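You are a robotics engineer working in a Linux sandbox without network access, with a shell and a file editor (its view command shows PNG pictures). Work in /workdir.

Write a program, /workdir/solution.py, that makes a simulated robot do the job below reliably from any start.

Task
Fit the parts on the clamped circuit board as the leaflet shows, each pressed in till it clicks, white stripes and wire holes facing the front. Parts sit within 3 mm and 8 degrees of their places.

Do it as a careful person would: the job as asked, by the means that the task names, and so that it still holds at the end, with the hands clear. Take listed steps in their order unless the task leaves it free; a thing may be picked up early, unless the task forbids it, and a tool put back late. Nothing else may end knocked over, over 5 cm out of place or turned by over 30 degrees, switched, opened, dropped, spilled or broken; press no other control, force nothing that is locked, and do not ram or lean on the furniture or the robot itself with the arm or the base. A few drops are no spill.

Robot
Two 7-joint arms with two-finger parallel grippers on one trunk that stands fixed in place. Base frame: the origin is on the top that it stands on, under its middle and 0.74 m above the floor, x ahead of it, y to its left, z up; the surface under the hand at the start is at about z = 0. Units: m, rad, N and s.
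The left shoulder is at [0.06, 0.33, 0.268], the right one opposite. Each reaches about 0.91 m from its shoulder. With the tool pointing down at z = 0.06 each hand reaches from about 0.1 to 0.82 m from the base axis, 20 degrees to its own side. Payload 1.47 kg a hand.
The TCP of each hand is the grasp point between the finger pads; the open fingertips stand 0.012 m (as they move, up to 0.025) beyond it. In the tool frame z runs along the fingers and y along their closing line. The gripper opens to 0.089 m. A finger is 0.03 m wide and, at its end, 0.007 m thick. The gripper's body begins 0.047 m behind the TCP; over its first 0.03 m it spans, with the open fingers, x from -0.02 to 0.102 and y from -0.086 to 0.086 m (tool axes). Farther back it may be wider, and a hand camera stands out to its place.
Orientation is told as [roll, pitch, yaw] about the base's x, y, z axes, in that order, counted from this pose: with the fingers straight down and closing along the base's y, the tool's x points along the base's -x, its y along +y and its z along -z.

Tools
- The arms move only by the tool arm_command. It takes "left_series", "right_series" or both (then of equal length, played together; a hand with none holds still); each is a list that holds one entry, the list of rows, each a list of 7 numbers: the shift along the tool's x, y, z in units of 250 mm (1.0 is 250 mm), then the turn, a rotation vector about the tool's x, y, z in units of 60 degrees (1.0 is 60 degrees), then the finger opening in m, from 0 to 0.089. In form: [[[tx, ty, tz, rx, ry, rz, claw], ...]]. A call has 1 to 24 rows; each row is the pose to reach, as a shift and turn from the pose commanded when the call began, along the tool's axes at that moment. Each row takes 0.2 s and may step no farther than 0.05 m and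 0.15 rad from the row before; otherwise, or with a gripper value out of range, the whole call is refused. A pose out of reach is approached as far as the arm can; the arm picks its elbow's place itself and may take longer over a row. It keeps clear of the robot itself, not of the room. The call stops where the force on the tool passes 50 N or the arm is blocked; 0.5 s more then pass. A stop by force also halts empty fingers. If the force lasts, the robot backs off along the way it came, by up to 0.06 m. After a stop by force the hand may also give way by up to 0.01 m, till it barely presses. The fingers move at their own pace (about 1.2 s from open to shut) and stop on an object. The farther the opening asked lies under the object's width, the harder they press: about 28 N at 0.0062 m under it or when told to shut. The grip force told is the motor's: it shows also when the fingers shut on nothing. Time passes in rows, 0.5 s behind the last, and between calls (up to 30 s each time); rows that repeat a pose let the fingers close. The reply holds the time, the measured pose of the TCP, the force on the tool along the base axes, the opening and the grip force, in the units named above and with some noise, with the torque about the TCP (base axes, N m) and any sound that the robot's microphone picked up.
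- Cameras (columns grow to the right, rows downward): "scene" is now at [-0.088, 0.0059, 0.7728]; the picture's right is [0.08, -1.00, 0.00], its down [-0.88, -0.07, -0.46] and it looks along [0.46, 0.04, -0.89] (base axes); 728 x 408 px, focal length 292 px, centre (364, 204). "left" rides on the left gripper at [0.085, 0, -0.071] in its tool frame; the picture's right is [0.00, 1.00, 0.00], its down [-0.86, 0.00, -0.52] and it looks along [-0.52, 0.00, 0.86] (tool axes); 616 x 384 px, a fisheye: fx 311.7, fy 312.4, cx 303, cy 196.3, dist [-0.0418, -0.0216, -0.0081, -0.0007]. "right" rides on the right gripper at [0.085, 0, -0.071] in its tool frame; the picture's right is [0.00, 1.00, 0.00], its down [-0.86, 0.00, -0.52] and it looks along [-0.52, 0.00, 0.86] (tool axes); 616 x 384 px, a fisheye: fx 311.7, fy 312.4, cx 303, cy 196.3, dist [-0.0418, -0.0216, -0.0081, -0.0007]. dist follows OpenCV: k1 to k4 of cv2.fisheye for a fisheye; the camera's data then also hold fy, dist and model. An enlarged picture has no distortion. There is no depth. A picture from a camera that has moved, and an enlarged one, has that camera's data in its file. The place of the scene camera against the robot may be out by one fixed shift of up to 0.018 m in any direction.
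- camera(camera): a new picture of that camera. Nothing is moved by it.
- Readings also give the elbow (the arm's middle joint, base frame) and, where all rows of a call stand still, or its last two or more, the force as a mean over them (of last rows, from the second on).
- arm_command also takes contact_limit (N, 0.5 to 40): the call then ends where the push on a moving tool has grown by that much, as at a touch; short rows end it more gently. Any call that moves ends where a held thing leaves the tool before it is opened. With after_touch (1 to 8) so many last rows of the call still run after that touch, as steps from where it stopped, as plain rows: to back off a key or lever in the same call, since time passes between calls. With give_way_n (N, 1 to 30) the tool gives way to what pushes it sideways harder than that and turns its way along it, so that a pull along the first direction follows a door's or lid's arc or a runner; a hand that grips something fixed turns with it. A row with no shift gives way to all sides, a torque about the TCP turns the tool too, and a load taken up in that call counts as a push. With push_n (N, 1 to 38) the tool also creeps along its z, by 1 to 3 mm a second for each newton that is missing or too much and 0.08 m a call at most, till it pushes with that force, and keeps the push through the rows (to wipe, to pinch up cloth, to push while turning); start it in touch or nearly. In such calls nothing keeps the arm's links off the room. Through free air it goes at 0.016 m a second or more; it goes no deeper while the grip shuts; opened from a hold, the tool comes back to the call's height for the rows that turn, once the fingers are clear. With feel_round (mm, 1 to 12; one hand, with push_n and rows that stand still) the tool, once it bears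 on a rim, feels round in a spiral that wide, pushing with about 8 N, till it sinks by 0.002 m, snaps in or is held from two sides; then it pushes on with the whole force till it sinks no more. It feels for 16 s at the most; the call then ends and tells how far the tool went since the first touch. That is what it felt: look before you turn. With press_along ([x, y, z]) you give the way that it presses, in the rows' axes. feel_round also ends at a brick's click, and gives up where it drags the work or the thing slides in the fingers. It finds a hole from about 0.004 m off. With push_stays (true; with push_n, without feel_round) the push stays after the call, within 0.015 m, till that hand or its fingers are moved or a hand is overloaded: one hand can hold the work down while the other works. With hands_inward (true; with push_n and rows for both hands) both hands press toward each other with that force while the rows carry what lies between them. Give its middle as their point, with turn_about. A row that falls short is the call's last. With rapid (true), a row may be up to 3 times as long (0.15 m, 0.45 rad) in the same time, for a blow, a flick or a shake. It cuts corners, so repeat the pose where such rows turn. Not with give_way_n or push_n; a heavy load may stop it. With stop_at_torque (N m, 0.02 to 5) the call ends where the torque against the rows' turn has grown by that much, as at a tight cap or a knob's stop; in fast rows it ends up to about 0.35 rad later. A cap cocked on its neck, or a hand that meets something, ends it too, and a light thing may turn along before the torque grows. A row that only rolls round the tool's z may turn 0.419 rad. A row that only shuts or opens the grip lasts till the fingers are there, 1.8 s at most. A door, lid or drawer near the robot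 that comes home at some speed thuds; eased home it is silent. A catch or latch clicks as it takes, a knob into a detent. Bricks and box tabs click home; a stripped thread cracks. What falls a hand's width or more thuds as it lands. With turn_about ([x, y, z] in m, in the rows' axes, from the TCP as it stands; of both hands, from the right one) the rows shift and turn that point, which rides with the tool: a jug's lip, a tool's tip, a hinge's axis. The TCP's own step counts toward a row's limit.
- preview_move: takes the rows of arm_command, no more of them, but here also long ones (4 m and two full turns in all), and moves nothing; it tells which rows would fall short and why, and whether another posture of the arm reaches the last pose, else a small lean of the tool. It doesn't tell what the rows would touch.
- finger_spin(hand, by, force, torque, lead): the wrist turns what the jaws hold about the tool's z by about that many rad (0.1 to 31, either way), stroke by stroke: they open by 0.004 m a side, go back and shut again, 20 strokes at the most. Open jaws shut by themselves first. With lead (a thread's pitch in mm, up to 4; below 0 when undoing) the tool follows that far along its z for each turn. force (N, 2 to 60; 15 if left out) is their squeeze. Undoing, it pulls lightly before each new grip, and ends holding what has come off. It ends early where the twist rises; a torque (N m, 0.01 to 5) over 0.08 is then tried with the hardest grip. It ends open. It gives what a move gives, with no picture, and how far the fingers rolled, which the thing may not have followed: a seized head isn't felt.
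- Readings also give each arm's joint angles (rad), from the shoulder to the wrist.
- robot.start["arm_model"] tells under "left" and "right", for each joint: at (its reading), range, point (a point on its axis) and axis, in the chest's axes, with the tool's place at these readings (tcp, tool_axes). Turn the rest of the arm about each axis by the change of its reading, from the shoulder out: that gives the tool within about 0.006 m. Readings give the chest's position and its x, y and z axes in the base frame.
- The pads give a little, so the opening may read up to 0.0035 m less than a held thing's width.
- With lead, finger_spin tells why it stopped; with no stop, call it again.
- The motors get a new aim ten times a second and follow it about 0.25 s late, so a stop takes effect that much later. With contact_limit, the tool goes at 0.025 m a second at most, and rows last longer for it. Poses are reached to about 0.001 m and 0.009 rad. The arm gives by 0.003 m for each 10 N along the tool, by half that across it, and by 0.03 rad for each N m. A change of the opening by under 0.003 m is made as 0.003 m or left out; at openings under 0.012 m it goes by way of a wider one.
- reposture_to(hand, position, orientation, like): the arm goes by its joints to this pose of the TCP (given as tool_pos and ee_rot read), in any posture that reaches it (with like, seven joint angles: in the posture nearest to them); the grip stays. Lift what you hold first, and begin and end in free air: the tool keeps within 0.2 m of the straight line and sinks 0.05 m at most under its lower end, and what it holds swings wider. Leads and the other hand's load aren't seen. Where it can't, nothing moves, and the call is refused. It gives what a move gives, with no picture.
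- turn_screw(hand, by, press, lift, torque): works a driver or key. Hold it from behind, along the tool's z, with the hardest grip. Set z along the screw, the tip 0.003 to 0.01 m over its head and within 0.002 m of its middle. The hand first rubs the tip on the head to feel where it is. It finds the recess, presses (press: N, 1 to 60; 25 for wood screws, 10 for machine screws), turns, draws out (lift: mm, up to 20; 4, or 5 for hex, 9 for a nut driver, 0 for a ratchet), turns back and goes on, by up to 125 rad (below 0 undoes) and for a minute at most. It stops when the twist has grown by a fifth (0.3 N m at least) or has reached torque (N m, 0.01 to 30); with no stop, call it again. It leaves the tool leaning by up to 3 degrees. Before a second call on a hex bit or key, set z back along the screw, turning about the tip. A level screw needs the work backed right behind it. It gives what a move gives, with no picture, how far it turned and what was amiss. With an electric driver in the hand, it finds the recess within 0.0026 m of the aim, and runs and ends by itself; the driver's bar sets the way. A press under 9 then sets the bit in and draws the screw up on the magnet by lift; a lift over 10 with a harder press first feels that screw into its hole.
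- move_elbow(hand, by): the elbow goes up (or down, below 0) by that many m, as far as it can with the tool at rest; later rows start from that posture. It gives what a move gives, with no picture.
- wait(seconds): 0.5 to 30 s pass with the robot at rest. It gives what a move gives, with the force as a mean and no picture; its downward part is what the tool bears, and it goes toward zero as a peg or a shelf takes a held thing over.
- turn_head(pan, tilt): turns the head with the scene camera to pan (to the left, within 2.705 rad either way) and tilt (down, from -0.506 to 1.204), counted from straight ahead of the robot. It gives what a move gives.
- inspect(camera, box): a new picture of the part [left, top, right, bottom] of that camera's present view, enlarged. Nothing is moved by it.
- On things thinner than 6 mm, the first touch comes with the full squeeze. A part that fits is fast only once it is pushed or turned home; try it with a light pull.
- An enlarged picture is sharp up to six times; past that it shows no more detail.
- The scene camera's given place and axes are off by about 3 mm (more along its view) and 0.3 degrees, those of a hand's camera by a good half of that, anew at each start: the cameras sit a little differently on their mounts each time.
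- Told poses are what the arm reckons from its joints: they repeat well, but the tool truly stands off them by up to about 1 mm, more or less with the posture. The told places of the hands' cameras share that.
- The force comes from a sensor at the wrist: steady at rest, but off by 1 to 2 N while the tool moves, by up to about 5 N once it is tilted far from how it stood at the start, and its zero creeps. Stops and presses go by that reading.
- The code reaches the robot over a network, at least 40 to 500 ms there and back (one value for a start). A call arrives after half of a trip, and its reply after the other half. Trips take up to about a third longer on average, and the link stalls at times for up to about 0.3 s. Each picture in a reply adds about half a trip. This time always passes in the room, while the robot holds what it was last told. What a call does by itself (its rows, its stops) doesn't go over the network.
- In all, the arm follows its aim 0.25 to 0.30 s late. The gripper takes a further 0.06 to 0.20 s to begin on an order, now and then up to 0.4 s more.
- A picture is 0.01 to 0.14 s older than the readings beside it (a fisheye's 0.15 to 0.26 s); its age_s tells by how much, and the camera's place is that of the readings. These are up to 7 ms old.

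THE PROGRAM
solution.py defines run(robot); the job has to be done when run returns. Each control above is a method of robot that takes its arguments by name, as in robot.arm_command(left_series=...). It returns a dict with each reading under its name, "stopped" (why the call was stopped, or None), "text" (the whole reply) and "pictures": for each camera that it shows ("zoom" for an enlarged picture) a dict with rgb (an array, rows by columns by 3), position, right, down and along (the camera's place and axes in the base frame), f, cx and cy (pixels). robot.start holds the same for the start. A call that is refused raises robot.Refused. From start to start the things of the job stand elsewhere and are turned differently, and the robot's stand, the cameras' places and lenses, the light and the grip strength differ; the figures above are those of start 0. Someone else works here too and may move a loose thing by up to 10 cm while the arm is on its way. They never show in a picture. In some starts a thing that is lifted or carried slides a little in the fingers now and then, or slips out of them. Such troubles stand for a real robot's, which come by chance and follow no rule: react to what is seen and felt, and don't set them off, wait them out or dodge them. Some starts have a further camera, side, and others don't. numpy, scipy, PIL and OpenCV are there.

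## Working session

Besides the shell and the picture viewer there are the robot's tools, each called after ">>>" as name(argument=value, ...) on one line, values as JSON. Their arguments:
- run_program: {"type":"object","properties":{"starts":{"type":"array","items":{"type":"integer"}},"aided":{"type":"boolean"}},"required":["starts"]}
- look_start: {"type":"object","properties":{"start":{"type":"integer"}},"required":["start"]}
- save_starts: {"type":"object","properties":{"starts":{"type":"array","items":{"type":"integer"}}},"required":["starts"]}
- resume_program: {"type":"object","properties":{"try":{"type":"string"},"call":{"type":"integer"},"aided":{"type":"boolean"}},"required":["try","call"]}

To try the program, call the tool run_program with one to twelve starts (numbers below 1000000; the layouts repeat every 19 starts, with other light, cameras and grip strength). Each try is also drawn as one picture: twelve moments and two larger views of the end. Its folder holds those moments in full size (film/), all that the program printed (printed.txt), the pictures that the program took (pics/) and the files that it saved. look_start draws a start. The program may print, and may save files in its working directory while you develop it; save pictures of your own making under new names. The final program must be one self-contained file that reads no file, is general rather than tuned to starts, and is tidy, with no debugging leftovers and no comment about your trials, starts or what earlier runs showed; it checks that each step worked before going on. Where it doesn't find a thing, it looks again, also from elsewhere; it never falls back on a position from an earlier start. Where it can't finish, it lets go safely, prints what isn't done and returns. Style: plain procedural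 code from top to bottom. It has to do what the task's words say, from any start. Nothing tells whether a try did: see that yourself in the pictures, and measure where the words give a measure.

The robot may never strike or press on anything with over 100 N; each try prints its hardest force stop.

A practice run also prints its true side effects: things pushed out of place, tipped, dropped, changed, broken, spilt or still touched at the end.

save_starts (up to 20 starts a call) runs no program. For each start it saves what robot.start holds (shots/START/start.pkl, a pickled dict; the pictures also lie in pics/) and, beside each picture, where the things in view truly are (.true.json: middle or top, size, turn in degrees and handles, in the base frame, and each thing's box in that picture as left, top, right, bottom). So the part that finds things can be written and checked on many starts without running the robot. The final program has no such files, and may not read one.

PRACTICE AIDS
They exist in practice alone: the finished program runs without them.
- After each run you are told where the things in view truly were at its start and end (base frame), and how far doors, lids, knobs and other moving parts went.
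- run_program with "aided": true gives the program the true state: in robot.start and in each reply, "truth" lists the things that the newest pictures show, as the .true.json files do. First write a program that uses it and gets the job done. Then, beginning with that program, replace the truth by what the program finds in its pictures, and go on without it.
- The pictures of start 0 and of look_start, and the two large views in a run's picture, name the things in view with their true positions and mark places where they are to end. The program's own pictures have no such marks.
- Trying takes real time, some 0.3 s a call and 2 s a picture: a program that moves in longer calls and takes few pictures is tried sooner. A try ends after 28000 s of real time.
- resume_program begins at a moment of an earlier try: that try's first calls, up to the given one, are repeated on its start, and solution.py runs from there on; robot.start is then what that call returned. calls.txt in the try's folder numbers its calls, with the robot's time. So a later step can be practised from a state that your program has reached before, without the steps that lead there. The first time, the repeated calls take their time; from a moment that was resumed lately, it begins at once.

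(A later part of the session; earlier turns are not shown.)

View /workdir/pics/m.png

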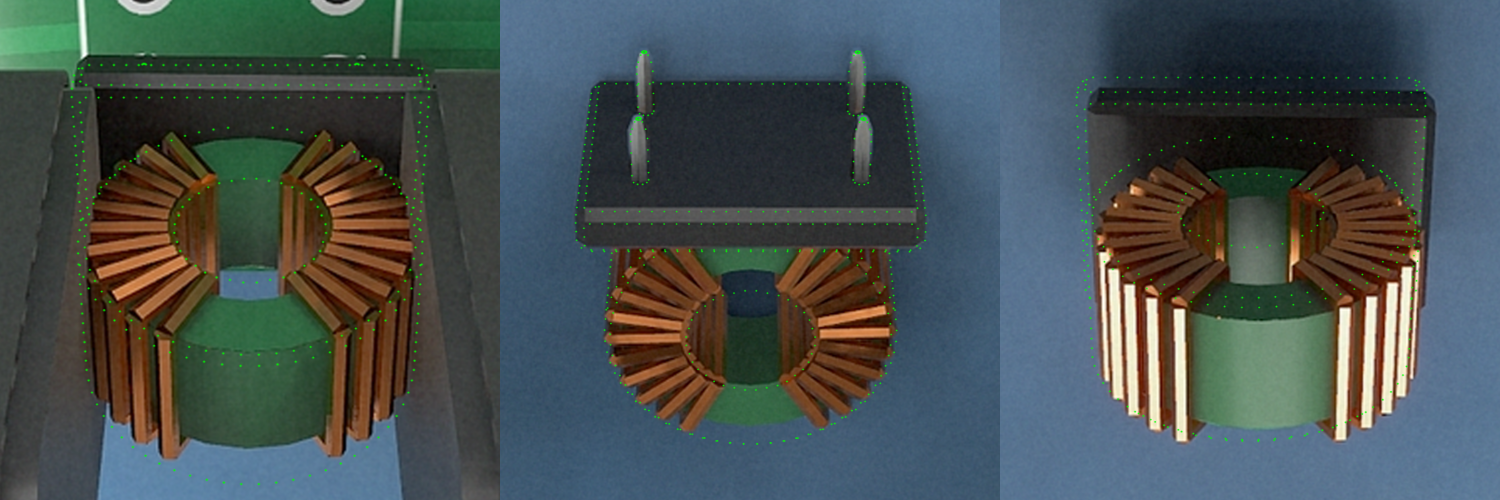

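```bash
cd /workdir && wc -l src/*.py && cat build.sh && cat src/a_head.py src/b_models.py
```

```text
   104 src/a_head.py
   154 src/b_models.py
   296 src/c_vision.py
    56 src/c_xboard.py
   158 src/d_arms.py
   221 src/e_move.py
    31 src/f_calib.py
   243 src/f_survey.py
   150 src/g_find.py
   363 src/h_grasp.py
   241 src/i_fit.py
  2017 total
#!/bin/bash
# build.sh final | build.sh WALL_LIMIT [STOP_AT [RESUME.pkl]]
cd /workdir
if [ "$1" = final ]; then cat src/*.py | grep -v '^\s*debug(' > solution.py
else { cat src/*.py dev/dbg.py dev/guard.py; echo "WALL_LIMIT, STOP_AT, RESUME = ${1:-1800}, ${2:-99}, '$3'"; } > solution.py; fi
python -c "import solution" && python -m pyflakes solution.py 2>/dev/null; wc -l solution.py
"""Fit eleven through-hole parts on the clamped board, in the leaflet's order.

A lying part is taken by its pin end with one hand and passed to the other hand,
which takes it by its top. Poses come from fitting shape models to pictures.
A pose is a pair (position, rotation matrix); lengths are in m unless marked mm.
"""
import itertools

import cv2
import numpy as np
from scipy.optimize import least_squares
from scipy.sparse import csr_matrix
from scipy.spatial import ConvexHull
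from scipy.spatial.transform import Rotation

MM = 0.001
HANDS = ("left", "right")
OTHER = {"left": "right", "right": "left"}
SIDE = {"left": 1, "right": -1}
UP = np.array([0.0, 0.0, 1.0])
TOOL_DOWN = np.diag([-1.0, 1.0, -1.0])


# ---------------------------------------------------------------- geometry

def turn(vector):
    return Rotation.from_rotvec(vector).as_matrix()


def turn_between(first, second):
    """Rotation vector, in the outer frame, that takes one rotation to the other."""
    return Rotation.from_matrix(second @ np.swapaxes(first, -1, -2)).as_rotvec()


def unit(vector):
    vector = np.asarray(vector, float)
    return vector / (np.linalg.norm(vector, axis=-1, keepdims=True) + 1e-12)


def axes_from(x, z):
    """Rotation with the given z axis and its x axis as near to x as can be."""
    z = unit(z)
    x = unit(x - z * np.dot(x, z))
    return np.stack([x, np.cross(z, x), z], 1)


def compose(outer, inner):
    return outer[0] + outer[1] @ inner[0], outer[1] @ inner[1]


def invert(pose):
    return -pose[1].T @ pose[0], pose[1].T


def place(pose, points):
    return np.asarray(points) @ pose[1].T + pose[0]


def shifted(pose, by):
    return pose[0] + by, pose[1]


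def box(pose, low, high):
    """Obstacle (middle, axes, half sizes) that spans low..high (mm) in a pose's frame."""
    low, high = np.array(low) * MM, np.array(high) * MM
    return place(pose, (low + high) / 2), pose[1], (high - low) / 2


def grown(boxes, margin):
    return [(middle, axes, half + margin) for middle, axes, half in boxes]


def box_distance(points, boxes):
    """Signed distance of each point to the nearest of the boxes."""
    nearest = np.full(points.shape[:-1], 1.0)
    for middle, axes, half in boxes:
        over = np.abs((points - middle) @ axes) - half
        outside = np.sqrt((np.maximum(over, 0) ** 2).sum(-1))
        nearest = np.minimum(nearest, outside + np.minimum(over.max(-1), 0))
    return nearest


def corners_of(low, high):
    return np.array(list(itertools.product(*zip(low, high)))) * MM


def meets_boxes(eye, points, boxes):
    """Which of the lines of sight from an eye to the points, and a little beyond, meet one of the boxes."""
    met = np.zeros(points.shape[:-1], bool)
    for middle, axes, half in boxes:
        start, rate = (eye - middle) @ axes, (points - eye) @ axes + 1e-9
        near, far = (-half * np.sign(rate) - start) / rate, (half * np.sign(rate) - start) / rate
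        met |= np.maximum(near.max(-1), 0) < np.minimum(far.min(-1), 1.04)
    return met


def meets_balls(eye, points, balls):
    """Which of the lines of sight from an eye to the points meet a ball (x, y, z, radius) that isn't close round the eye."""
    rays, met = unit(points - eye), np.zeros(points.shape[:-1], bool)
    for *middle, radius in balls:
        toward = middle - eye
        if toward @ toward > (radius + 0.02) ** 2:
            met |= rays @ toward > np.sqrt(toward @ toward - (radius + 0.003) ** 2)
    return met


# ---------------------------------------------------------------- shapes of the parts
# A part's frame (mm): the origin is the middle of its underside, z is up and its front faces -y.

def block(paint, low, high, bevel=0.0):
    """A convex solid (paint, corner points): a box with bevelled edges."""
    middle, half = (np.array(high) + low) / 2, (np.array(high) - low) / 2
    return paint, np.array([middle + sign * (half - bevel + bevel * axis)
                            for sign in itertools.product((-1, 1), repeat=3) for axis in np.eye(3)])


def barrel(paint, profile, x=0.0, y=0.0, angles=np.arange(0, 360, 11.25)):
    """A convex solid of revolution about z, from its (radius, height) profile."""
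    angles = np.radians(angles)
    return paint, np.array([(x + r * np.sin(a), y - r * np.cos(a), z) for r, z in profile for a in angles])


def lettering(top, inked, blank):
    """Strips (from x, to x) of a part's top that are printed on, and strips that are not."""
    return [block(paint, (a, -2, top - 1), (b, 2, top + 0.15))
            for paint, strips in (("ink", inked), ("blank", blank)) for a, b in strips]


def terminal(paint, length, screws):
    solids = [block(paint, (-length / 2, -7, 0), (length / 2, 7, 17), 0.8)]
    for x in screws:
        solids += [barrel("any", ((2.8, 16), (2.8, 17.3)), x, angles=np.arange(0, 360, 30)),
                   block("hole", (x - 2.6, -7.3, 3), (x + 2.6, -6, 10))]
    return solids


def can(paint, radius, height):
    return [barrel(paint, ((radius - 0.8, 0), (radius, 0.8), (radius, height - 0.8), (radius - 0.8, height))),
            barrel("any", ((radius - 2, height - 1), (radius - 2, height + 0.3))),
            barrel("white", ((radius + 0.1, 1), (radius + 0.1, height - 0.7), (radius - 0.7, height + 0.1),
                             (radius - 2.2, height + 0.1)), angles=np.linspace(-33, 33, 7))]


def choke():
    ring = [barrel("coil", ((12, -6.3), (12.5, -5.8), (12.5, 5.8), (12, 6.3))),
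            barrel("any", ((5.6, -6.5), (5.6, 6.5)), angles=np.arange(0, 360, 30))]
    return ([block("black", (-14, -10, 0), (14, 10, 4), 0.7)]
            + [(paint, points[:, [0, 2, 1]] + (0, 0, 15.8)) for paint, points in ring])


def cooler():
    return ([block("metal", (-17, -3, 0), (17, 0, 30), 0.4), block("black", (-8.5, -8, 2), (8.5, -2, 20))]
            + [block("metal", (x - 0.7, -1, 0), (x + 0.7, 8, 30)) for x in np.linspace(-16.4, 16.4, 7)])


def transformer():
    return [block("black", (-19, -16, 0), (19, 16, 2.6), 0.8), block("black", (-19, -7, 2), (19, 7, 28), 1),
            block("yellow", (-13, -15, 6), (13, 15, 24), 1.5), block("white", (-15, -5, 27), (15, 5, 28.2)),
            *lettering(28.2, [(3.5, 6)], [(-6, -3.5)])]


def dimmer():
    return [block("white", (-11, -7.5, 0), (11, 7.5, 18), 0.55), *lettering(18, [(-1.3, 0.1), (6.7, 8)], [(-6, -4)])]


def film():
    return [block("yellow", (-13, -6, 0), (13, 6, 20), 0.6), *lettering(20, [(0.4, 1.6)], [(-2.7, -0.9)])]


SHAPES = {
    "mains terminal": (terminal("orange", 26, (-8, 0, 8)), ((-8, 0), (8, 0))),
    "output terminal": (terminal("grey", 18, (-4, 4)), ((-4, 0), (4, 0))),
    "dimming module": (dimmer(), ((-7, -3), (7, -3), (0, 3.5))),
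    "film capacitor": (film(), ((-9, 0), (9, 0))),
    "output capacitor": (can("blue", 8, 25), ((-3.75, 0), (3.75, 0))),
    "ring choke": (choke(), ((-9, -5), (9, -5), (-9, 5), (9, 5))),
    "transistor cooler": (cooler(), ((-12, 3), (12, 3), (0, -4))),
    "transformer": (transformer(), ((-12, -11), (12, -11), (-6, 11), (6, 11))),
    "bulk capacitor": (can("black", 11, 35), ((-5, 0), (5, 0))),
}
# How far up from its underside (mm) the fingers reach that hold a part by its foot.
FOOT = {"mains terminal": 6.5, "output terminal": 6.5, "dimming module": 7, "film capacitor": 8, "output capacitor": 10,
        "ring choke": 7, "transistor cooler": 12, "transformer": 11, "bulk capacitor": 15}
PLACES = [("mains terminal", -92, -34), ("output terminal", 96, -34), ("dimming module", -46, -30),
          ("film capacitor", -92, 28), ("output capacitor", 96, 40), ("output capacitor", 96, 4),
          ("ring choke", -46, 28), ("transistor cooler", 47, -34), ("transformer", 47, 26),
          ("bulk capacitor", -2, 30), ("bulk capacitor", -2, -28)]
HOLES = np.array([(x + dx, y + dy, 0) for kind, x, y in PLACES for dx, dy in SHAPES[kind][1]]) * MM
BOARD_TOP = 0.024
PIN_LENGTH = 6.0
PAINTS = ["orange", "yellow", "blue", "coil", "black", "grey", "white", "metal", "pin", "hole", "ink", "blank", "any"]
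EDGE_WEIGHTS = {"pin": 1.8, "metal": 0.4, "coil": 0.5, "hole": 1.5, "ink": 0.0, "blank": 0.0}


def sample_solid(paint, points):
    """Samples along the edges and over the faces of a convex solid, and its bounding planes."""
    hull = ConvexHull(points * MM)
    normals, edges, faces = hull.equations[:, :3], [], []
    random = np.random.default_rng(0)
    for face, (corners, neighbours) in enumerate(zip(hull.points[hull.simplices], hull.neighbors)):
        for k, other in enumerate(neighbours):
            if other > face and normals[face] @ normals[other] < 0.9999:
                a, b = np.delete(corners, k, 0)
                length = np.linalg.norm(b - a) / MM
                count = max(1, round(length))
                edges += [(*(a + (b - a) * (i + 0.5) / count), *unit(b - a), *normals[face], *normals[other],
                           length / count * EDGE_WEIGHTS.get(paint, 1)) for i in range(count)]
        area = np.linalg.norm(np.cross(corners[1] - corners[0], corners[2] - corners[0])) / 2 / MM ** 2
        patch = 0.4 if np.ptp(points, axis=0).max() < 8 else 4.0
        faces += [(*(share @ corners), *normals[face], patch, PAINTS.index(paint))
                  for share in random.dirichlet((1, 1, 1), int(area / patch + random.random()))]
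    return np.array(edges), np.array(faces).reshape(-1, 8), np.unique(hull.equations.round(7), axis=0)


def build_model(solids, pins=()):
    spikes = [barrel("pin", ((0.7, 0), (0.7, 1.5 - PIN_LENGTH), (0.2, -PIN_LENGTH)), x, y, np.arange(0, 360, 36))
              for x, y in pins]
    edges, faces, planes = zip(*(sample_solid(*solid) for solid in solids + spikes))
    corners = np.vstack([points for _, points in solids + spikes]) * MM
    return {"edges": np.vstack(edges), "faces": np.vstack(faces), "planes": np.vstack(planes[:len(solids)]),
            "firsts": np.cumsum([0] + [len(group) for group in planes[:len(solids) - 1]]),
            "corners": corners[ConvexHull(corners).vertices], "middle": (corners.min(0) + corners.max(0)) / 2,
            "low": corners.min(0), "high": corners.max(0), "top": corners[:, 2].max(), "round": len(solids[0][1]) > 24}


def is_hidden(model, points, eye):
    """Which of the points have one of the model's solids between them and the eye."""
    normals, offsets = model["planes"][:, :3], model["planes"][:, 3] + 0.08 * MM
    outside = points @ normals.T + offsets
    rate = eye @ normals.T + offsets - outside
    crossing = -outside / np.where(rate == 0, 1e-12, rate)
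    enters = np.maximum.reduceat(np.where(rate < 0, crossing, 0), model["firsts"], 1)
    leaves = np.minimum.reduceat(np.where(rate >= 0, crossing, 1), model["firsts"], 1)
    return (np.maximum(enters, 0) < leaves).any(1)


def visible_edges(model, eye):
    """Points, directions and lengths (mm; creases count less) of the edge samples seen from an eye."""
    edges = model["edges"]
    rays = unit(eye - edges[:, :3])
    first, second = (edges[:, 6:9] * rays).sum(1), (edges[:, 9:12] * rays).sum(1)
    bend = (edges[:, 6:9] * edges[:, 9:12]).sum(1)
    outline = first * second < 0
    crease = (first > 0) & (second > 0) & (bend < 0.75)
    weight = edges[:, 12] * np.linalg.norm(np.cross(edges[:, 3:6], rays), axis=1)
    weight *= outline + crease * np.where(bend < 0.3, 0.6, 0.25)
    edges, weight = edges[weight > 0.02], weight[weight > 0.02]
    seen = ~is_hidden(model, edges[:, :3], eye)
    return edges[seen, :3], edges[seen, 3:6], weight[seen]


def visible_faces(model, eye):
    """Points, paints and apparent areas (mm2) of the face samples seen from an eye."""
    faces = model["faces"]
    facing = (faces[:, 3:6] * unit(eye - faces[:, :3])).sum(1)
    faces, facing = faces[facing > 0.15], facing[facing > 0.15]
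    seen = ~is_hidden(model, faces[:, :3], eye)
    return faces[seen, :3], faces[seen, 7].astype(int), (faces[:, 6] * facing)[seen]
```

```bash
cd /workdir && cat src/i_fit.py
```

```text
# ---------------------------------------------------------------- passing a part on and fitting it

def hand_over(cell, giver):
    """Pass a part that is held by its foot to the other hand, which takes it by its top; True if that holds it."""
    taker, held = OTHER[giver], cell["holds"][giver]
    model, side = MODELS[held["kind"]], SIDE[giver]
    rotation = turn([0, 1.05, 0]) @ axes_from(np.array([0, side, -1.0]), [0, -side, -1])
    crossed = np.array([[0, 0, 1], [0, -1, 0], [1, 0, 0]])

    def taking():
        """The taker's pose in the giver's tool frame, and the width and area that it would hold."""
        tips = np.array([-FINGER_HALF - 0.002, 0, place(held["pose"], UP * (model["top"] - 0.005))[2]])
        _, widths, areas = pinch(model, held["pose"][1].T @ crossed, place(invert(held["pose"]), tips[None]))
        width = np.clip(widths[0], 0.01, 0.05)
        return backed_off((tips, crossed), finger_reach(width)), width, areas[0]

    relative, width, _ = taking()
    set_fingers(cell, taker, width + 0.014)
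    for height in (0.1, 0.125, 0.15):
        station = backed_off((np.array([max(0.18, cell["board"][0][0] - 0.145), 0, height]), rotation), 0.02)
        meeting = compose(station, relative)
        ways = {giver: [station, backed_off(station, HOVER)], taker: [backed_off(meeting, HOVER), meeting]}
        if all(find_posture(cell, hand, poses) for hand, poses in ways.items()):
            break
    if not (all(go_to(cell, hand, poses) and still_holds(cell, giver) for hand, poses in ways.items()) and look_in_hand(cell, giver)):
        return False
    relative, width, area = taking()
    debug("taking", relative[0] / MM, width, area)
    if area < LEAST_AREA or held["pose"][1][0, 2] > -0.88:
        return False
    if not (close_in(cell, taker, compose(tool_pose(cell, giver), relative), 0.025) and still_holds(cell, giver)):
        withdraw(cell, taker, HOVER)
        return False
    if not grip(cell, taker, held["kind"], compose(tool_pose(cell, giver), held["pose"]), width):
        let_go(cell, taker, width + 0.02)
        return False
    let_go(cell, giver, cell["width"][giver] + 0.014)
    park(cell, giver)
    return still_holds(cell, taker)


def seat_on(board, index):
    _, x, y = PLACES[index]
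    return compose(board, (np.array([x, y, 0]) * MM, np.eye(3)))


def over_seat(cell, hand, seat, height):
    """The tool pose that puts the held part so high over its seat."""
    return compose(shifted(seat, height * UP), invert(cell["holds"][hand]["pose"]))


def height_over(cell, hand, seat):
    return compose(tool_pose(cell, hand), cell["holds"][hand]["pose"])[0][2] - seat[0][2]


def take_aim(cell, hand, index):
    """Hold the part over its place and measure both in one picture; returns the seat's pose, or None."""
    held, seat = cell["holds"][hand], seat_on(cell["board"], index)
    if held["kind"] == "ring choke" and held["pose"][1][0, 1] > 0:
        held["pose"] = compose(held["pose"], (np.zeros(3), turn(UP * np.pi)))
    for _ in range(3):
        hover = over_seat(cell, hand, seat, 0.02)
        if np.linalg.norm(tool_pose(cell, hand)[0] - hover[0]) > 0.02 or np.linalg.norm(tool_pose(cell, hand)[1] - hover[1]) > 0.3:
            if tool_pose(cell, hand)[0][2] < 0.1:
                lift(cell, hand, 0.04)
            if not (go_to(cell, hand, [shifted(hover, 0.045 * UP), shifted(hover, -0.015 * UP)]) and still_holds(cell, hand)):
                return None
        slide(cell, hand, hover, step=0.012)
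        view = look_in_hand(cell, hand, seat[0])
        if view is None:
            return None
        holes, pixels = find_rings(view, cell["board"], HOLES, 4)
        board, count = fit_board(view, cell["board"], holes, pixels, (0.05, 0.05, 10, 3))
        seat = seat_on(board, index)
        debug("aim", count, (seat[0] - seat_on(cell["board"], index)[0]) / MM)
        aimed = over_seat(cell, hand, seat, 0.02)
        if np.linalg.norm(aimed[0] - hover[0]) < 0.003 and np.linalg.norm(turn_between(aimed[1], hover[1])) < 0.08:
            break
    return seat


def bear_down(cell, hand, home, force):
    """Go down toward a tool position in steps, till a click is heard or a force is reached, and ease off again.

    Under a load the arm gives outward, so a loaded step is steered inward and away from any sideways force.
    While the pins still stand on top of the board, the force stays below that at which a part slides in the fingers.
    Returns the least height over that position.
    """
    unloaded, load, aim = wrench(cell, hand)[0], np.zeros(3), tool_pose(cell, hand)[0]
    inward, off = unit((cell["arm"][hand]["points"][0] - home) * (1, 1, 0)), aim - home
    for _ in range(20):
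        steer = (0.6 * inward + np.clip(0.2 * load, -1, 1)) * MM if load[2] > 1.5 else -0.6 * off
        shift = steer * (1, 1, 0) - 2 * MM * UP
        nudge(cell, hand, shift)
        aim, load, off = aim + shift, wrench(cell, hand)[0] - unloaded, tool_pose(cell, hand)[0] - home
        debug("step", ((aim - home) / MM).round(1), (off / MM).round(1), load.round(1), cell["clicked"])
        if cell["clicked"] or off[2] < -2.5 * MM or load[2] > (force if off[2] < (PIN_LENGTH - 0.4) * MM else min(force, 17)):
            break
    nudge(cell, hand, home + off - aim)
    return off[2]


def feel_depth(cell, hand, seat):
    """Set the pins down beside their holes to learn how far the part is from the camera, which pictures show poorly.

    False if they don't touch about where they should.
    """
    held = cell["holds"][hand]
    beside = over_seat(cell, hand, compose(seat, (np.array([0, -0.004, 0]), np.eye(3))), 0)
    slide(cell, hand, shifted(beside, 0.01 * UP), step=0.006, contact_limit=5)
    excess = bear_down(cell, hand, beside[0], 3) - PIN_LENGTH * MM
    debug("depth", held["kind"], excess / MM)
    ray = held["pose"][0] - cell["mount"][hand]
    held["pose"] = shifted(held["pose"], -ray * excess / (beside[1] @ ray)[2])
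    lift(cell, hand, 0.005)
    return still_holds(cell, hand) and abs(excess) < 0.004


def push_home(cell, hand, kind, seat):
    """Let go of a part that stands in its holes, and press on its top with the shut fingertips."""
    let_go(cell, hand, cell["width"][hand] + 0.008)
    rotation = axes_from(tool_pose(cell, hand)[1][:, 0], -UP)
    on_top = backed_off((seat[0] + UP * MODELS[kind]["top"], rotation), finger_reach(0))
    slide(cell, hand, backed_off(on_top, 0.03))
    set_fingers(cell, hand, 0)
    slide(cell, hand, backed_off(on_top, 0.009), step=0.008)
    debug("hop", "tips", np.zeros(3))
    bear_down(cell, hand, on_top[0], 34)
    withdraw(cell, hand, HOVER)


def insert(cell, hand, index):
    """Fit the held part at its place, feeling round for the holes after a miss; True once it has clicked home."""
    for spiral in (0, 2, 3):
        seat = take_aim(cell, hand, index)
        if seat is None:
            return False
        cell["clicked"] = False
        if feel_depth(cell, hand, seat):
            home = over_seat(cell, hand, seat, 0)
            slide(cell, hand, shifted(home, 0.011 * UP))
            debug("hop", spiral, ((tool_pose(cell, hand)[0] - home[0]) / MM).round(1))
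            if spiral:
                command(cell, hand, np.zeros((3, 6)), push_n=8, press_along=(-UP @ home[1]).tolist(), feel_round=spiral)
                debug("felt", cell["reading"]["stopped"], ((tool_pose(cell, hand)[0] - home[0]) / MM).round(1))
                home = shifted(home, (tool_pose(cell, hand)[0] - home[0]) * (1, 1, 0))
            sunk = cell["clicked"] or bear_down(cell, hand, home[0], 30) < 0.004
            if cell["clicked"]:
                let_go(cell, hand, cell["width"][hand] + 0.008)
            elif sunk and look_in_hand(cell, hand) and height_over(cell, hand, seat) < 0.0035:
                push_home(cell, hand, PLACES[index][0], seat)
                cell["stale"] |= not cell["clicked"]
        if not still_holds(cell, hand):
            break
        lift(cell, hand, 0.012)
    if not cell["clicked"]:
        lift(cell, hand, 0.04)
    return cell["clicked"]


def fit_part(cell, index):
    """Find, take and fit the part for one place, beginning anew after a mishap; True if it is fitted."""
    kind, missed = PLACES[index][0], 0
    cell["failed"], cell["shyness"] = {hand: [] for hand in HANDS}, 0
    cell["to fit"] = list(dict.fromkeys(later for later, _, _ in PLACES[index:]))
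    for _ in range(10):
        thing = find_part(cell, kind)
        if thing is None:
            return False
        plan = choose_grasp(cell, thing, ("top", "foot") if missed % 3 < 2 else ())
        debug("plan", kind, plan and {k: v for k, v in plan.items() if k not in ("tool", "way")})
        if not (plan and pick(cell, thing, plan)):
            missed += 1
        elif plan["role"] != "anyhow":
            hand = plan["hand"]
            if plan["role"] == "foot":
                hand = OTHER[hand] if hand_over(cell, hand) else None
            if hand and insert(cell, hand, index):
                cell["fitted"].append(as_thing(kind, seat_on(cell["board"], index)))
                return True
        if cell["holds"]["left"] or cell["holds"]["right"]:
            missed = 0
        for hand in HANDS:
            put_down(cell, hand)
    return False


def new_cell(robot):
    """All that the program knows; till it has looked, the whole table counts as cluttered."""
    start = robot.start
    cell = {"robot": robot, "lens": start["pictures"], "arm": {hand: read_arm(start, hand) for hand in HANDS},
            "asked": dict.fromkeys(HANDS, OPEN), "holds": dict.fromkeys(HANDS), "mount": dict.fromkeys(HANDS, CAMERA_AT),
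            "mat": dict.fromkeys(HANDS), "scene error": np.zeros(3), "rounds": 0, "stale": False, "clicked": False,
            "tall": [box(standing(0, 0), (520, -400, 0), (800, 400, 270))],
            "low": [box(standing(0, 0), (-1000, -1000, 0), (1000, 1000, 60))], "loose": [], "fitted": [],
            "attempted": [], "failed": {hand: [] for hand in HANDS}, "shyness": 0}
    note(cell, start)
    return cell


def out_of_place(cell):
    """The kinds of the fitted parts that don't show at their places in a last look over the board."""
    gone = []
    for low, high in ((-92, -2), (47, 96)):
        parts = [part for part, (_, x, _) in zip(cell["fitted"], PLACES) if low <= x <= high]
        views = two_views(cell, place(cell["board"], np.array([(low + high) / 2, 0, 15]) * MM), 0.085) if parts else []
        for part in parts if views else []:
            own = [{key: value for key, value in view.items() if key != "paints"} for view in views]
            score, pose = best_fit(MODELS[part["kind"]], [part["pose"]], own, (1.5, 0.8, 0.5), stiffness(np.eye(3), (3, 3, 3), (300, 300, 300)))
            debug("closing", part["kind"], round(score), (pose[0] - part["pose"][0]) / MM)
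            if score < -LEAST_EVIDENCE:
                gone.append(part["kind"])
    return gone


def fit_parts(cell):
    """Fit the parts in the leaflet's order, ending at one that can't be fitted; returns the kinds that are missing."""
    try:
        for index in range(len(cell["fitted"]), len(PLACES)):
            debug("=====", index, cell)
            if not fit_part(cell, index):
                break
    except cell["robot"].Refused as refusal:
        print("The robot refused a move:", refusal)
        for hand in HANDS:
            put_down(cell, hand)
    missing = out_of_place(cell) + [kind for kind, _, _ in PLACES[len(cell["fitted"]):]]
    for hand in HANDS:
        park(cell, hand)
    return missing


def run(robot):
    cell = new_cell(robot)
    if not learn_cell(cell):
        print("Not done: the circuit board was not found, so no part is fitted.")
        return
    missing = fit_parts(cell)
    print("Not done: " + ", ".join(missing) + " not fitted." if missing else "All parts are fitted and clicked home.")
```

```bash
cd /workdir && cat src/d_arms.py src/e_move.py
```

```text
# ---------------------------------------------------------------- arm model

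OPEN = 0.089
CAMERA_AT = np.array([0.085, 0.0, -0.071])
CAMERA_AXES = axes_from(np.array([0.0, 1.0, 0.0]), [-0.519, 0.0, 0.855])
PARK = np.array([-1.45, -0.45, 0.0, 2.5, 0.0, 1.1, -1.0])
SEEDS = np.array([[swing, 0.0, 0.0, 2.2, 0.0, 1.0, roll] for swing in (-0.4, 1.0) for roll in (-2.4, 0.0, 2.4)]
                 + [[0.5 - lean, -0.5, lean, 2.4, 0.5 * lean, 1.2, roll] for lean in (-1, 1) for roll in (-2.6, 2.6)])


def finger_reach(width):
    """How far the fingertips stand beyond the TCP; they swing on 55 mm links."""
    return np.sqrt(0.055 ** 2 - (width / 2 - 0.009) ** 2) - 0.030


def read_arm(start, hand):
    model = start["arm_model"][hand]
    chest = np.array(start["chest position"]), np.array(start["chest axes"]).T
    axes = unit(np.array(model["axis"]) @ chest[1].T)
    cross = np.cross(np.eye(3), axes[:, None])
    tool_axes = Rotation.from_matrix(np.array(model["tool_axes"]).T).as_matrix()
    return {"at": np.array(model["at"]), "range": np.array(model["range"]).T, "points": place(chest, model["point"]),
            "axes": axes, "cross": cross, "tool": compose(chest, (np.array(model["tcp"]), tool_axes))}


def forward(arm, joints):
    """Tool positions, tool axes, joint points and joint axes for rows of joint angles."""
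    change = np.atleast_2d(joints) - arm["at"]
    rotation, shift = np.eye(3)[None], np.zeros((len(change), 3))
    points, axes = np.zeros((2, len(change), 7, 3))
    for j, cross in enumerate(arm["cross"]):
        points[:, j] = rotation @ arm["points"][j] + shift
        axes[:, j] = rotation @ arm["axes"][j]
        angle = change[:, j, None, None]
        rotation = rotation @ (np.eye(3) + np.sin(angle) * cross + (1 - np.cos(angle)) * (cross @ cross))
        shift = points[:, j] - rotation @ arm["points"][j]
    return rotation @ arm["tool"][0] + shift, rotation @ arm["tool"][1], points, axes


def inverse(arm, pose, joints, easing=35):
    """Joint angles for a pose from each row of seeds, and which of them reach it."""
    joints = np.array(np.atleast_2d(joints), float)
    low, high = arm["range"]
    for step in range(easing + 12):
        position, rotation, points, axes = forward(arm, joints)
        error = np.hstack([pose[0] - position, 0.3 * turn_between(rotation, pose[1])])
        motion = np.concatenate([np.cross(axes, position[:, None] - points), 0.3 * axes], 2)
        jacobian = motion.transpose(0, 2, 1)
        ease = np.zeros_like(joints)
        if step < easing:
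            ease = np.maximum(0, low + 0.5 - joints) - np.maximum(0, joints - high + 0.5)
            ease -= joints * [0, 0, 0.15, 0, 0.03, 0, 0]
        rest = error[..., None] - jacobian @ ease[..., None]
        change = ease + (motion @ np.linalg.solve(jacobian @ motion + 1e-4 * np.eye(6), rest))[..., 0]
        change *= np.minimum(1, 0.4 / (np.abs(change).max(1, keepdims=True) + 1e-9))
        joints = np.clip(joints + change, low, high)
    return joints, np.linalg.norm(error, axis=1) < 0.5 * MM


def joint_room(arm, joints):
    return np.minimum(joints - arm["range"][0], arm["range"][1] - joints).min(-1)


def hand_balls(width, holding, tips):
    """Rows of (x, y, z, radius) in the tool frame that cover the hand; with tips, also its fingertips and their load."""
    tip, half = finger_reach(width), width / 2
    balls = [(0.091, 0, -0.081, 0.022), (0.062, 0, -0.104, 0.014), (-0.038, 0, -0.098, 0.022),
             (0, 0, -0.13, 0.047), (0, 0, -0.175, 0.047), (0, 0, -0.22, 0.052), (0, 0, -0.265, 0.05)]
    for side in (1, -1):
        balls += [(0, side * 0.022, -0.067, 0.028), (0, side * 0.018, -0.1, 0.036),
                  (0, side * (half + 0.012), tip - 0.048, 0.015), (0, side * (0.8 * half + 0.034), tip - 0.075, 0.016)]
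        if tips:
            balls += [(x, side * (half + 0.005), tip - z, 0.009) for x in (-0.009, 0.009) for z in (0.007, 0.025)]
    if tips and holding:
        balls.append((0, 0, 0.026, 0.024))
    return np.array(balls)


def body_balls(cell, hand, joints, tips=True):
    """Middles and radii of the balls that cover an arm and its hand."""
    position, rotation, points, _ = forward(cell["arm"][hand], joints)
    balls = hand_balls(cell["width"][hand], cell["holds"][hand], tips)
    shoulder, elbow, wrist = points[:, 1], points[:, 3], points[:, 5]
    links = [shoulder + (points[:, 2] - shoulder) * k for k in (0, 0.35, 0.7)]
    links += [elbow + (wrist - elbow) * k for k in (0, 0.3, 0.55, 0.8, 1)]
    middles = np.concatenate([np.stack(links, 1), position[:, None] + balls[:, :3] @ rotation.transpose(0, 2, 1)], 1)
    return middles, np.concatenate([[0.11, 0.085, 0.07, 0.1, 0.075, 0.06, 0.07, 0.075], balls[:, 3]])


def trunk_balls(cell):
    """Rows of (x, y, z, radius) that cover the two arm columns and the camera mast."""
    balls = [(-0.02 - 0.06 * z, 0, z, 0.05) for z in np.arange(0, 0.85, 0.05)] + [(-0.015, 0, 0, 0.075)]
    for hand in HANDS:
        x, y, _ = cell["arm"][hand]["points"][0]
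        balls += [(x, y, z, 0.058) for z in np.arange(0.03, 0.25, 0.04)] + [(x, y, -0.005, 0.068)]
    return np.array(balls)


def column_gap(cell, positions, rotations):
    """For tool poses, the gap to the room round the columns, out of which the robot keeps its fingers as if wide open."""
    tips = positions[:, None] + corners_of((-15, -52, -30), (15, 52, 12)) @ np.swapaxes(rotations, -1, -2)
    middles = np.array([arm["points"][0][:2] + (0.017, 0) for arm in cell["arm"].values()])
    return np.linalg.norm(tips[:, :, None, :2] - middles, axis=-1).min((1, 2)) - 0.069


def clearance(cell, hand, joints, boxes, other_joints=None, tips=True):
    """Least gap of an arm to the table, the boxes and the rest of the robot, for each posture."""
    middles, radii = body_balls(cell, hand, joints, tips)
    middles, radii = middles[:, 3:], radii[3:]
    gap = (np.minimum(box_distance(middles, boxes), middles[..., 2]) - radii).min(1)
    others, other_radii = body_balls(cell, OTHER[hand], joints_of(cell, OTHER[hand]) if other_joints is None else other_joints)
    trunk = trunk_balls(cell)
    needed = radii[:, None] + np.concatenate([other_radii, trunk[:, 3]])
    needed[:, :3] += 0.025 + cell["shyness"]
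    needed[:, -len(trunk):] += cell["shyness"]
    needed[:5, -len(trunk):] -= np.where(trunk[:, 1] == 0, 0.01, 0.08)
    apart = np.linalg.norm(middles[:, :, None] - np.vstack([others[0], trunk[:, :3]]), axis=-1) - needed
    return np.min([gap, apart.min((1, 2)), column_gap(cell, *forward(cell["arm"][hand], joints)[:2])], 0)


def joints_of(cell, hand):
    return np.array(cell["reading"][hand + "_joint angles"])


def tool_pose(cell, hand):
    reading = cell["reading"]
    rotation = Rotation.from_euler("xyz", reading[hand + "_ee_rot"]).as_matrix() @ TOOL_DOWN
    return np.array(reading[hand + "_tool_pos"]), rotation


def find_posture(cell, hand, poses, other_joints=PARK):
    """The best free posture for the first pose from which the arm can go on to the others.

    In the later poses the fingertips may be close to things. Returns (cost, joint angles), or None.
    """
    arm = cell["arm"][hand]
    now = joints_of(cell, hand)
    joints, good = inverse(arm, poses[0], np.vstack([SEEDS, now]))
    joints = joints[good]
    if not len(joints):
        return None
    room, following = joint_room(arm, joints), joints
    boxes = obstacles(cell)
    good = clearance(cell, hand, joints, boxes, other_joints) > 0.004
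    for pose in poses[1:]:
        following, reached = inverse(arm, pose, following, easing=0)
        room = np.minimum(room, joint_room(arm, following))
        good &= reached & (clearance(cell, hand, following, boxes, other_joints, tips=False) > -0.002)
    stretch = np.maximum(0, 1.0 - following[:, 3])
    cost = (6 * np.maximum(0, 0.3 - room) + 0.4 * np.abs(joints[:, 2]) + 0.2 * np.abs(joints[:, 4]) + stretch
            + np.maximum(0, 0.2 - joints[:, 5]) + 0.06 * np.abs(joints - now).max(1))
    for failed in cell["failed"][hand]:
        cost += 5 * (np.abs(joints - failed).max(1) < 0.3)
    cost[~good | (room < 0.06) | (stretch > 0.4) | (joints[:, 1] < -1.3) | (joints[:, 3] > 2.8)] = np.inf
    best = np.argmin(cost)
    return (cost[best], joints[best]) if np.isfinite(cost[best]) else None


# ---------------------------------------------------------------- moving and looking

def note(cell, reply):
    cell["reading"] = reply
    cell["width"] = {hand: reply[hand + "_width"] for hand in HANDS}
    cell["clicked"] |= any(word in str(reply.get("heard")) for word in ("snap", "click"))
    return reply


def rest(cell):
    return note(cell, cell["robot"].wait(seconds=0.5))


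def wrench(cell, hand):
    """The force and the moment on a tool, as two rows."""
    return np.array([cell["reading"][hand + "_contact_force"], cell["reading"][hand + "_moment"]])


def obstacles(cell, but=None):
    """Boxes for all that is known to stand on the table."""
    return cell["tall"] + cell["low"] + [thing["box"] for thing in cell["loose"] + cell["fitted"] if thing is not but]


def command(cell, hand, rows, **options):
    """Play rows of a shift (m) and a turn (rad) along the tool's axes, the fingers staying as last asked."""
    rows = [(np.divide(row, [0.25] * 3 + [np.pi / 3] * 3)).tolist() + [cell["asked"][hand]] for row in rows]
    return note(cell, cell["robot"].arm_command(**{hand + "_series": [rows]}, **options))


def row_between(tool, pose):
    """The shift and the turn, along a tool's axes, that take it to a pose."""
    return np.concatenate([(pose[0] - tool[0]) @ tool[1], turn_between(tool[1], pose[1]) @ tool[1]])


def slide(cell, hand, pose, step=0.04, **options):
    """Take the tool along a straight line to a pose."""
    row = row_between(tool_pose(cell, hand), pose)
    count = int(np.clip(np.ceil(max(np.linalg.norm(row[:3]) / step, np.linalg.norm(row[3:]) / 0.14)), 1, 24))
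    return command(cell, hand, np.outer(np.arange(1, count + 1) / count, row), **options)


def nudge(cell, hand, shift):
    """Shift the tool's aim along the base axes."""
    return command(cell, hand, [[*shift @ tool_pose(cell, hand)[1], 0, 0, 0]] * 2)


def backed_off(tool, distance):
    return shifted(tool, -distance * tool[1][:, 2])


def withdraw(cell, hand, distance):
    """Back the tool off along its own axis."""
    slide(cell, hand, backed_off(tool_pose(cell, hand), distance), step=0.015)


def lift(cell, hand, distance):
    slide(cell, hand, shifted(tool_pose(cell, hand), distance * UP), step=0.012)


def avoid(cell, hand, joints):
    """Shun a posture that the robot would not take, and keep a little farther from its body than before."""
    cell["failed"][hand].append(joints)
    cell["shyness"] = min(cell["shyness"] + 0.005, 0.015)


def close_in(cell, hand, pose, distance):
    """Feel the way along the tool's axis over the last distance to a pose; False if the hand can't get there."""
    start = joints_of(cell, hand)
    slide(cell, hand, backed_off(pose, distance))
    stopped = slide(cell, hand, pose, step=0.005, contact_limit=5)["stopped"]
    short = np.linalg.norm(tool_pose(cell, hand)[0] - pose[0])
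    debug("close in", stopped, ((tool_pose(cell, hand)[0] - pose[0]) @ pose[1] / MM).round(1))
    if short > 0.003:
        if not stopped:
            avoid(cell, hand, start)
        slide(cell, hand, backed_off(pose, distance), step=0.015)
    elif stopped:
        withdraw(cell, hand, 1.5 * MM)
    elif short > MM:
        slide(cell, hand, pose)
    return short <= 0.003


def set_fingers(cell, hand, opening):
    """Drive the fingers to an opening and return the width at which they come to rest."""
    if cell["asked"][hand] != opening:
        cell["asked"][hand] = float(opening)
        command(cell, hand, np.zeros((1, 6)))
    return cell["width"][hand]


def is_free_way(cell, hand, stops, boxes):
    """Whether the joints can go straight from posture to posture; only near its ends may the way be as tight as they are."""
    legs = [np.linspace(first, last, 6 + int(14 * np.abs(last - first).max())) for first, last in zip(stops, stops[1:])]
    lines = [forward(cell["arm"][hand], leg)[0] for leg in legs]
    for line in lines:
        way = unit(line[-1] - line[0])
        astray = np.linalg.norm(line - line[0] - np.outer((line - line[0]) @ way, way), axis=1).max()
        if astray > 0.17 or line[:, 2].min() < min(line[0, 2], line[-1, 2]) - 0.04:
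            return False
    gaps = clearance(cell, hand, np.vstack(legs), boxes)
    gone = np.concatenate([[0], np.cumsum(np.linalg.norm(np.diff(np.vstack(lines), axis=0), axis=1))])
    return (gaps > np.minimum(0.015, np.minimum(gaps[0] + 0.1 * gone, gaps[-1] + 0.1 * (gone[-1] - gone)) - 0.003)).all()


def detours(arm, hand, now, goal):
    """Rows of postures to go by: first ones that raise the tool and draw it in, then ones spread round the way."""
    ends = forward(arm, np.vstack([now, goal]))[0]
    ways = itertools.product(((0.05, 0), (0.1, 0), (0.05, 0.07), (0.16, 0.05), (0.1, 0.14), (0.1, -0.06)),
                             ((0.5,), (0.25, 0.75), (0, 1), (0, 0.5, 1)))
    for (rise, inward), shares in sorted(ways, key=lambda way: np.abs(way[0]).sum() + 0.04 * len(way[1])):
        joints = now + np.outer(shares, goal - now)
        position, rotation, _, _ = forward(arm, joints)
        position[:, 2] = np.maximum(position[:, 2], np.interp(shares, (0, 1), ends[:, 2])) + rise
        position += inward * unit([0.25, 0.3 * SIDE[hand], 0] - position * [1, 1, 0])
        joints, reached = inverse(arm, (position, rotation), joints, easing=0)
        if reached.all():
            yield joints
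    random = np.random.default_rng(0)
    for shares in [(0.5,), (0.2, 0.7), (0, 0.5, 1)] * 100:
        joints = now + np.outer(shares, goal - now) + random.normal(0, 0.25, 7)
        if joints[:, 3].max() < 2.75:
            yield joints


def plan_path(cell, hand, goal):
    """Postures that lead from the present one to the goal through free air, or None."""
    arm, now, boxes = cell["arm"][hand], joints_of(cell, hand), obstacles(cell) + grown(cell["tall"], 0.015)
    if is_free_way(cell, hand, [now, goal], boxes):
        return [goal]
    for between in detours(arm, hand, now, goal):
        if (joint_room(arm, between).min() > 0.02 and clearance(cell, hand, between, boxes).min() > 0.005
                and is_free_way(cell, hand, [now, *between, goal], boxes)):
            return [*between, goal]
    return None


def swing(cell, hand, joints, pose=None, splits=2):
    """One move by the joints; a move that the robot refuses is tried in halves."""
    if pose is None:
        position, rotation, _, _ = forward(cell["arm"][hand], joints)
        pose = position[0], rotation[0]
    angles = Rotation.from_matrix(pose[1] @ TOOL_DOWN).as_euler("xyz")
    try:
        reply = cell["robot"].reposture_to(hand=hand, position=pose[0].tolist(), orientation=angles.tolist(),
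                                           like=joints.tolist())
    except cell["robot"].Refused:
        debug("refused", hand, joints_of(cell, hand), joints)
        halfway = (joints_of(cell, hand) + joints) / 2
        return splits > 0 and swing(cell, hand, halfway, None, splits - 1) and swing(cell, hand, joints, pose, splits - 1)
    note(cell, reply)
    if reply["stopped"]:
        cell["stale"] = True
    debug("swing", hand, pose[0], joints, reply["time_s"], reply["stopped"])
    return np.linalg.norm(tool_pose(cell, hand)[0] - pose[0]) < 0.01


def travel(cell, hand, joints, pose=None):
    """Bring an arm to a posture through free air; a posture that it fails to reach is avoided from then on."""
    path = plan_path(cell, hand, joints)
    if path and all(swing(cell, hand, stop) for stop in path[:-1]) and swing(cell, hand, joints, pose):
        return True
    debug("no way" if path else "no path", hand, joints_of(cell, hand), joints)
    avoid(cell, hand, joints)
    return False


def is_parked(cell, hand):
    return np.abs(joints_of(cell, hand) - PARK)[[1, 3]].max() < 0.3 and joints_of(cell, hand)[0] < -1.0


def park(cell, hand):
    """Swing an arm out to its own side, clear of the work and of the scene camera's view."""
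    return is_parked(cell, hand) or travel(cell, hand, PARK)


def go_to(cell, hand, poses):
    """Travel to the first pose, in a posture from which the others can be reached; an idle other arm is parked."""
    found = find_posture(cell, hand, poses)
    if found is None:
        return False
    if not cell["holds"][OTHER[hand]]:
        park(cell, OTHER[hand])
    return travel(cell, hand, found[1], poses[0])


def aim_pose(point, heading, lean, distance):
    """Tool pose with its x axis toward a heading, leaning so far, whose camera looks at a point."""
    rotation = turn(UP * heading) @ turn([0, -lean, 0]) @ np.diag([1.0, -1.0, -1.0])
    return point - rotation @ (CAMERA_AT + distance * CAMERA_AXES[:, 2]), rotation


def as_view(picture, at, mat):
    """A picture with its camera's pose and the mat's tone in it."""
    axes = Rotation.from_matrix(np.stack([picture["right"], picture["down"], picture["along"]], 1)).as_matrix()
    return {"rgb": picture["rgb"], "at": np.array(at), "axes": axes, "f": picture["f"],
            "centre": np.array([picture["cx"], picture["cy"]]), "mat": mat_tone(picture["rgb"], mat)}


def enlarged(cell, camera, middle, half):
    """An enlarged picture of a square round a pixel, kept within the camera's view."""
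    size = np.array(cell["lens"][camera]["rgb"].shape[1::-1])
    half = np.clip(half, 52, size[1] / 2 - 1)
    middle = np.clip(middle, half, size - half)
    area = np.concatenate([middle - half, middle + half]).round().astype(int).tolist()
    return cell["robot"].inspect(camera=camera, box=area)["pictures"]["zoom"]


def look(cell, hand, point, radius):
    """An enlarged picture from a hand's camera of what lies within a radius of a point."""
    rest(cell)
    lens = cell["lens"][hand]
    tool = tool_pose(cell, hand)
    ray = (place(invert(tool), point) - CAMERA_AT) @ CAMERA_AXES
    off_axis = np.arctan2(np.hypot(ray[0], ray[1]), ray[2])
    middle = np.array([lens["cx"], lens["cy"]]) + lens["f"] * off_axis * unit(ray[:2])
    picture = enlarged(cell, hand, middle, lens["f"] * np.arctan(radius / np.linalg.norm(ray)))
    view = as_view(picture, place(tool, cell["mount"][hand]), cell["mat"][hand])
    return dict(view, camera=hand, tool=tool, width=cell["width"][hand])
```

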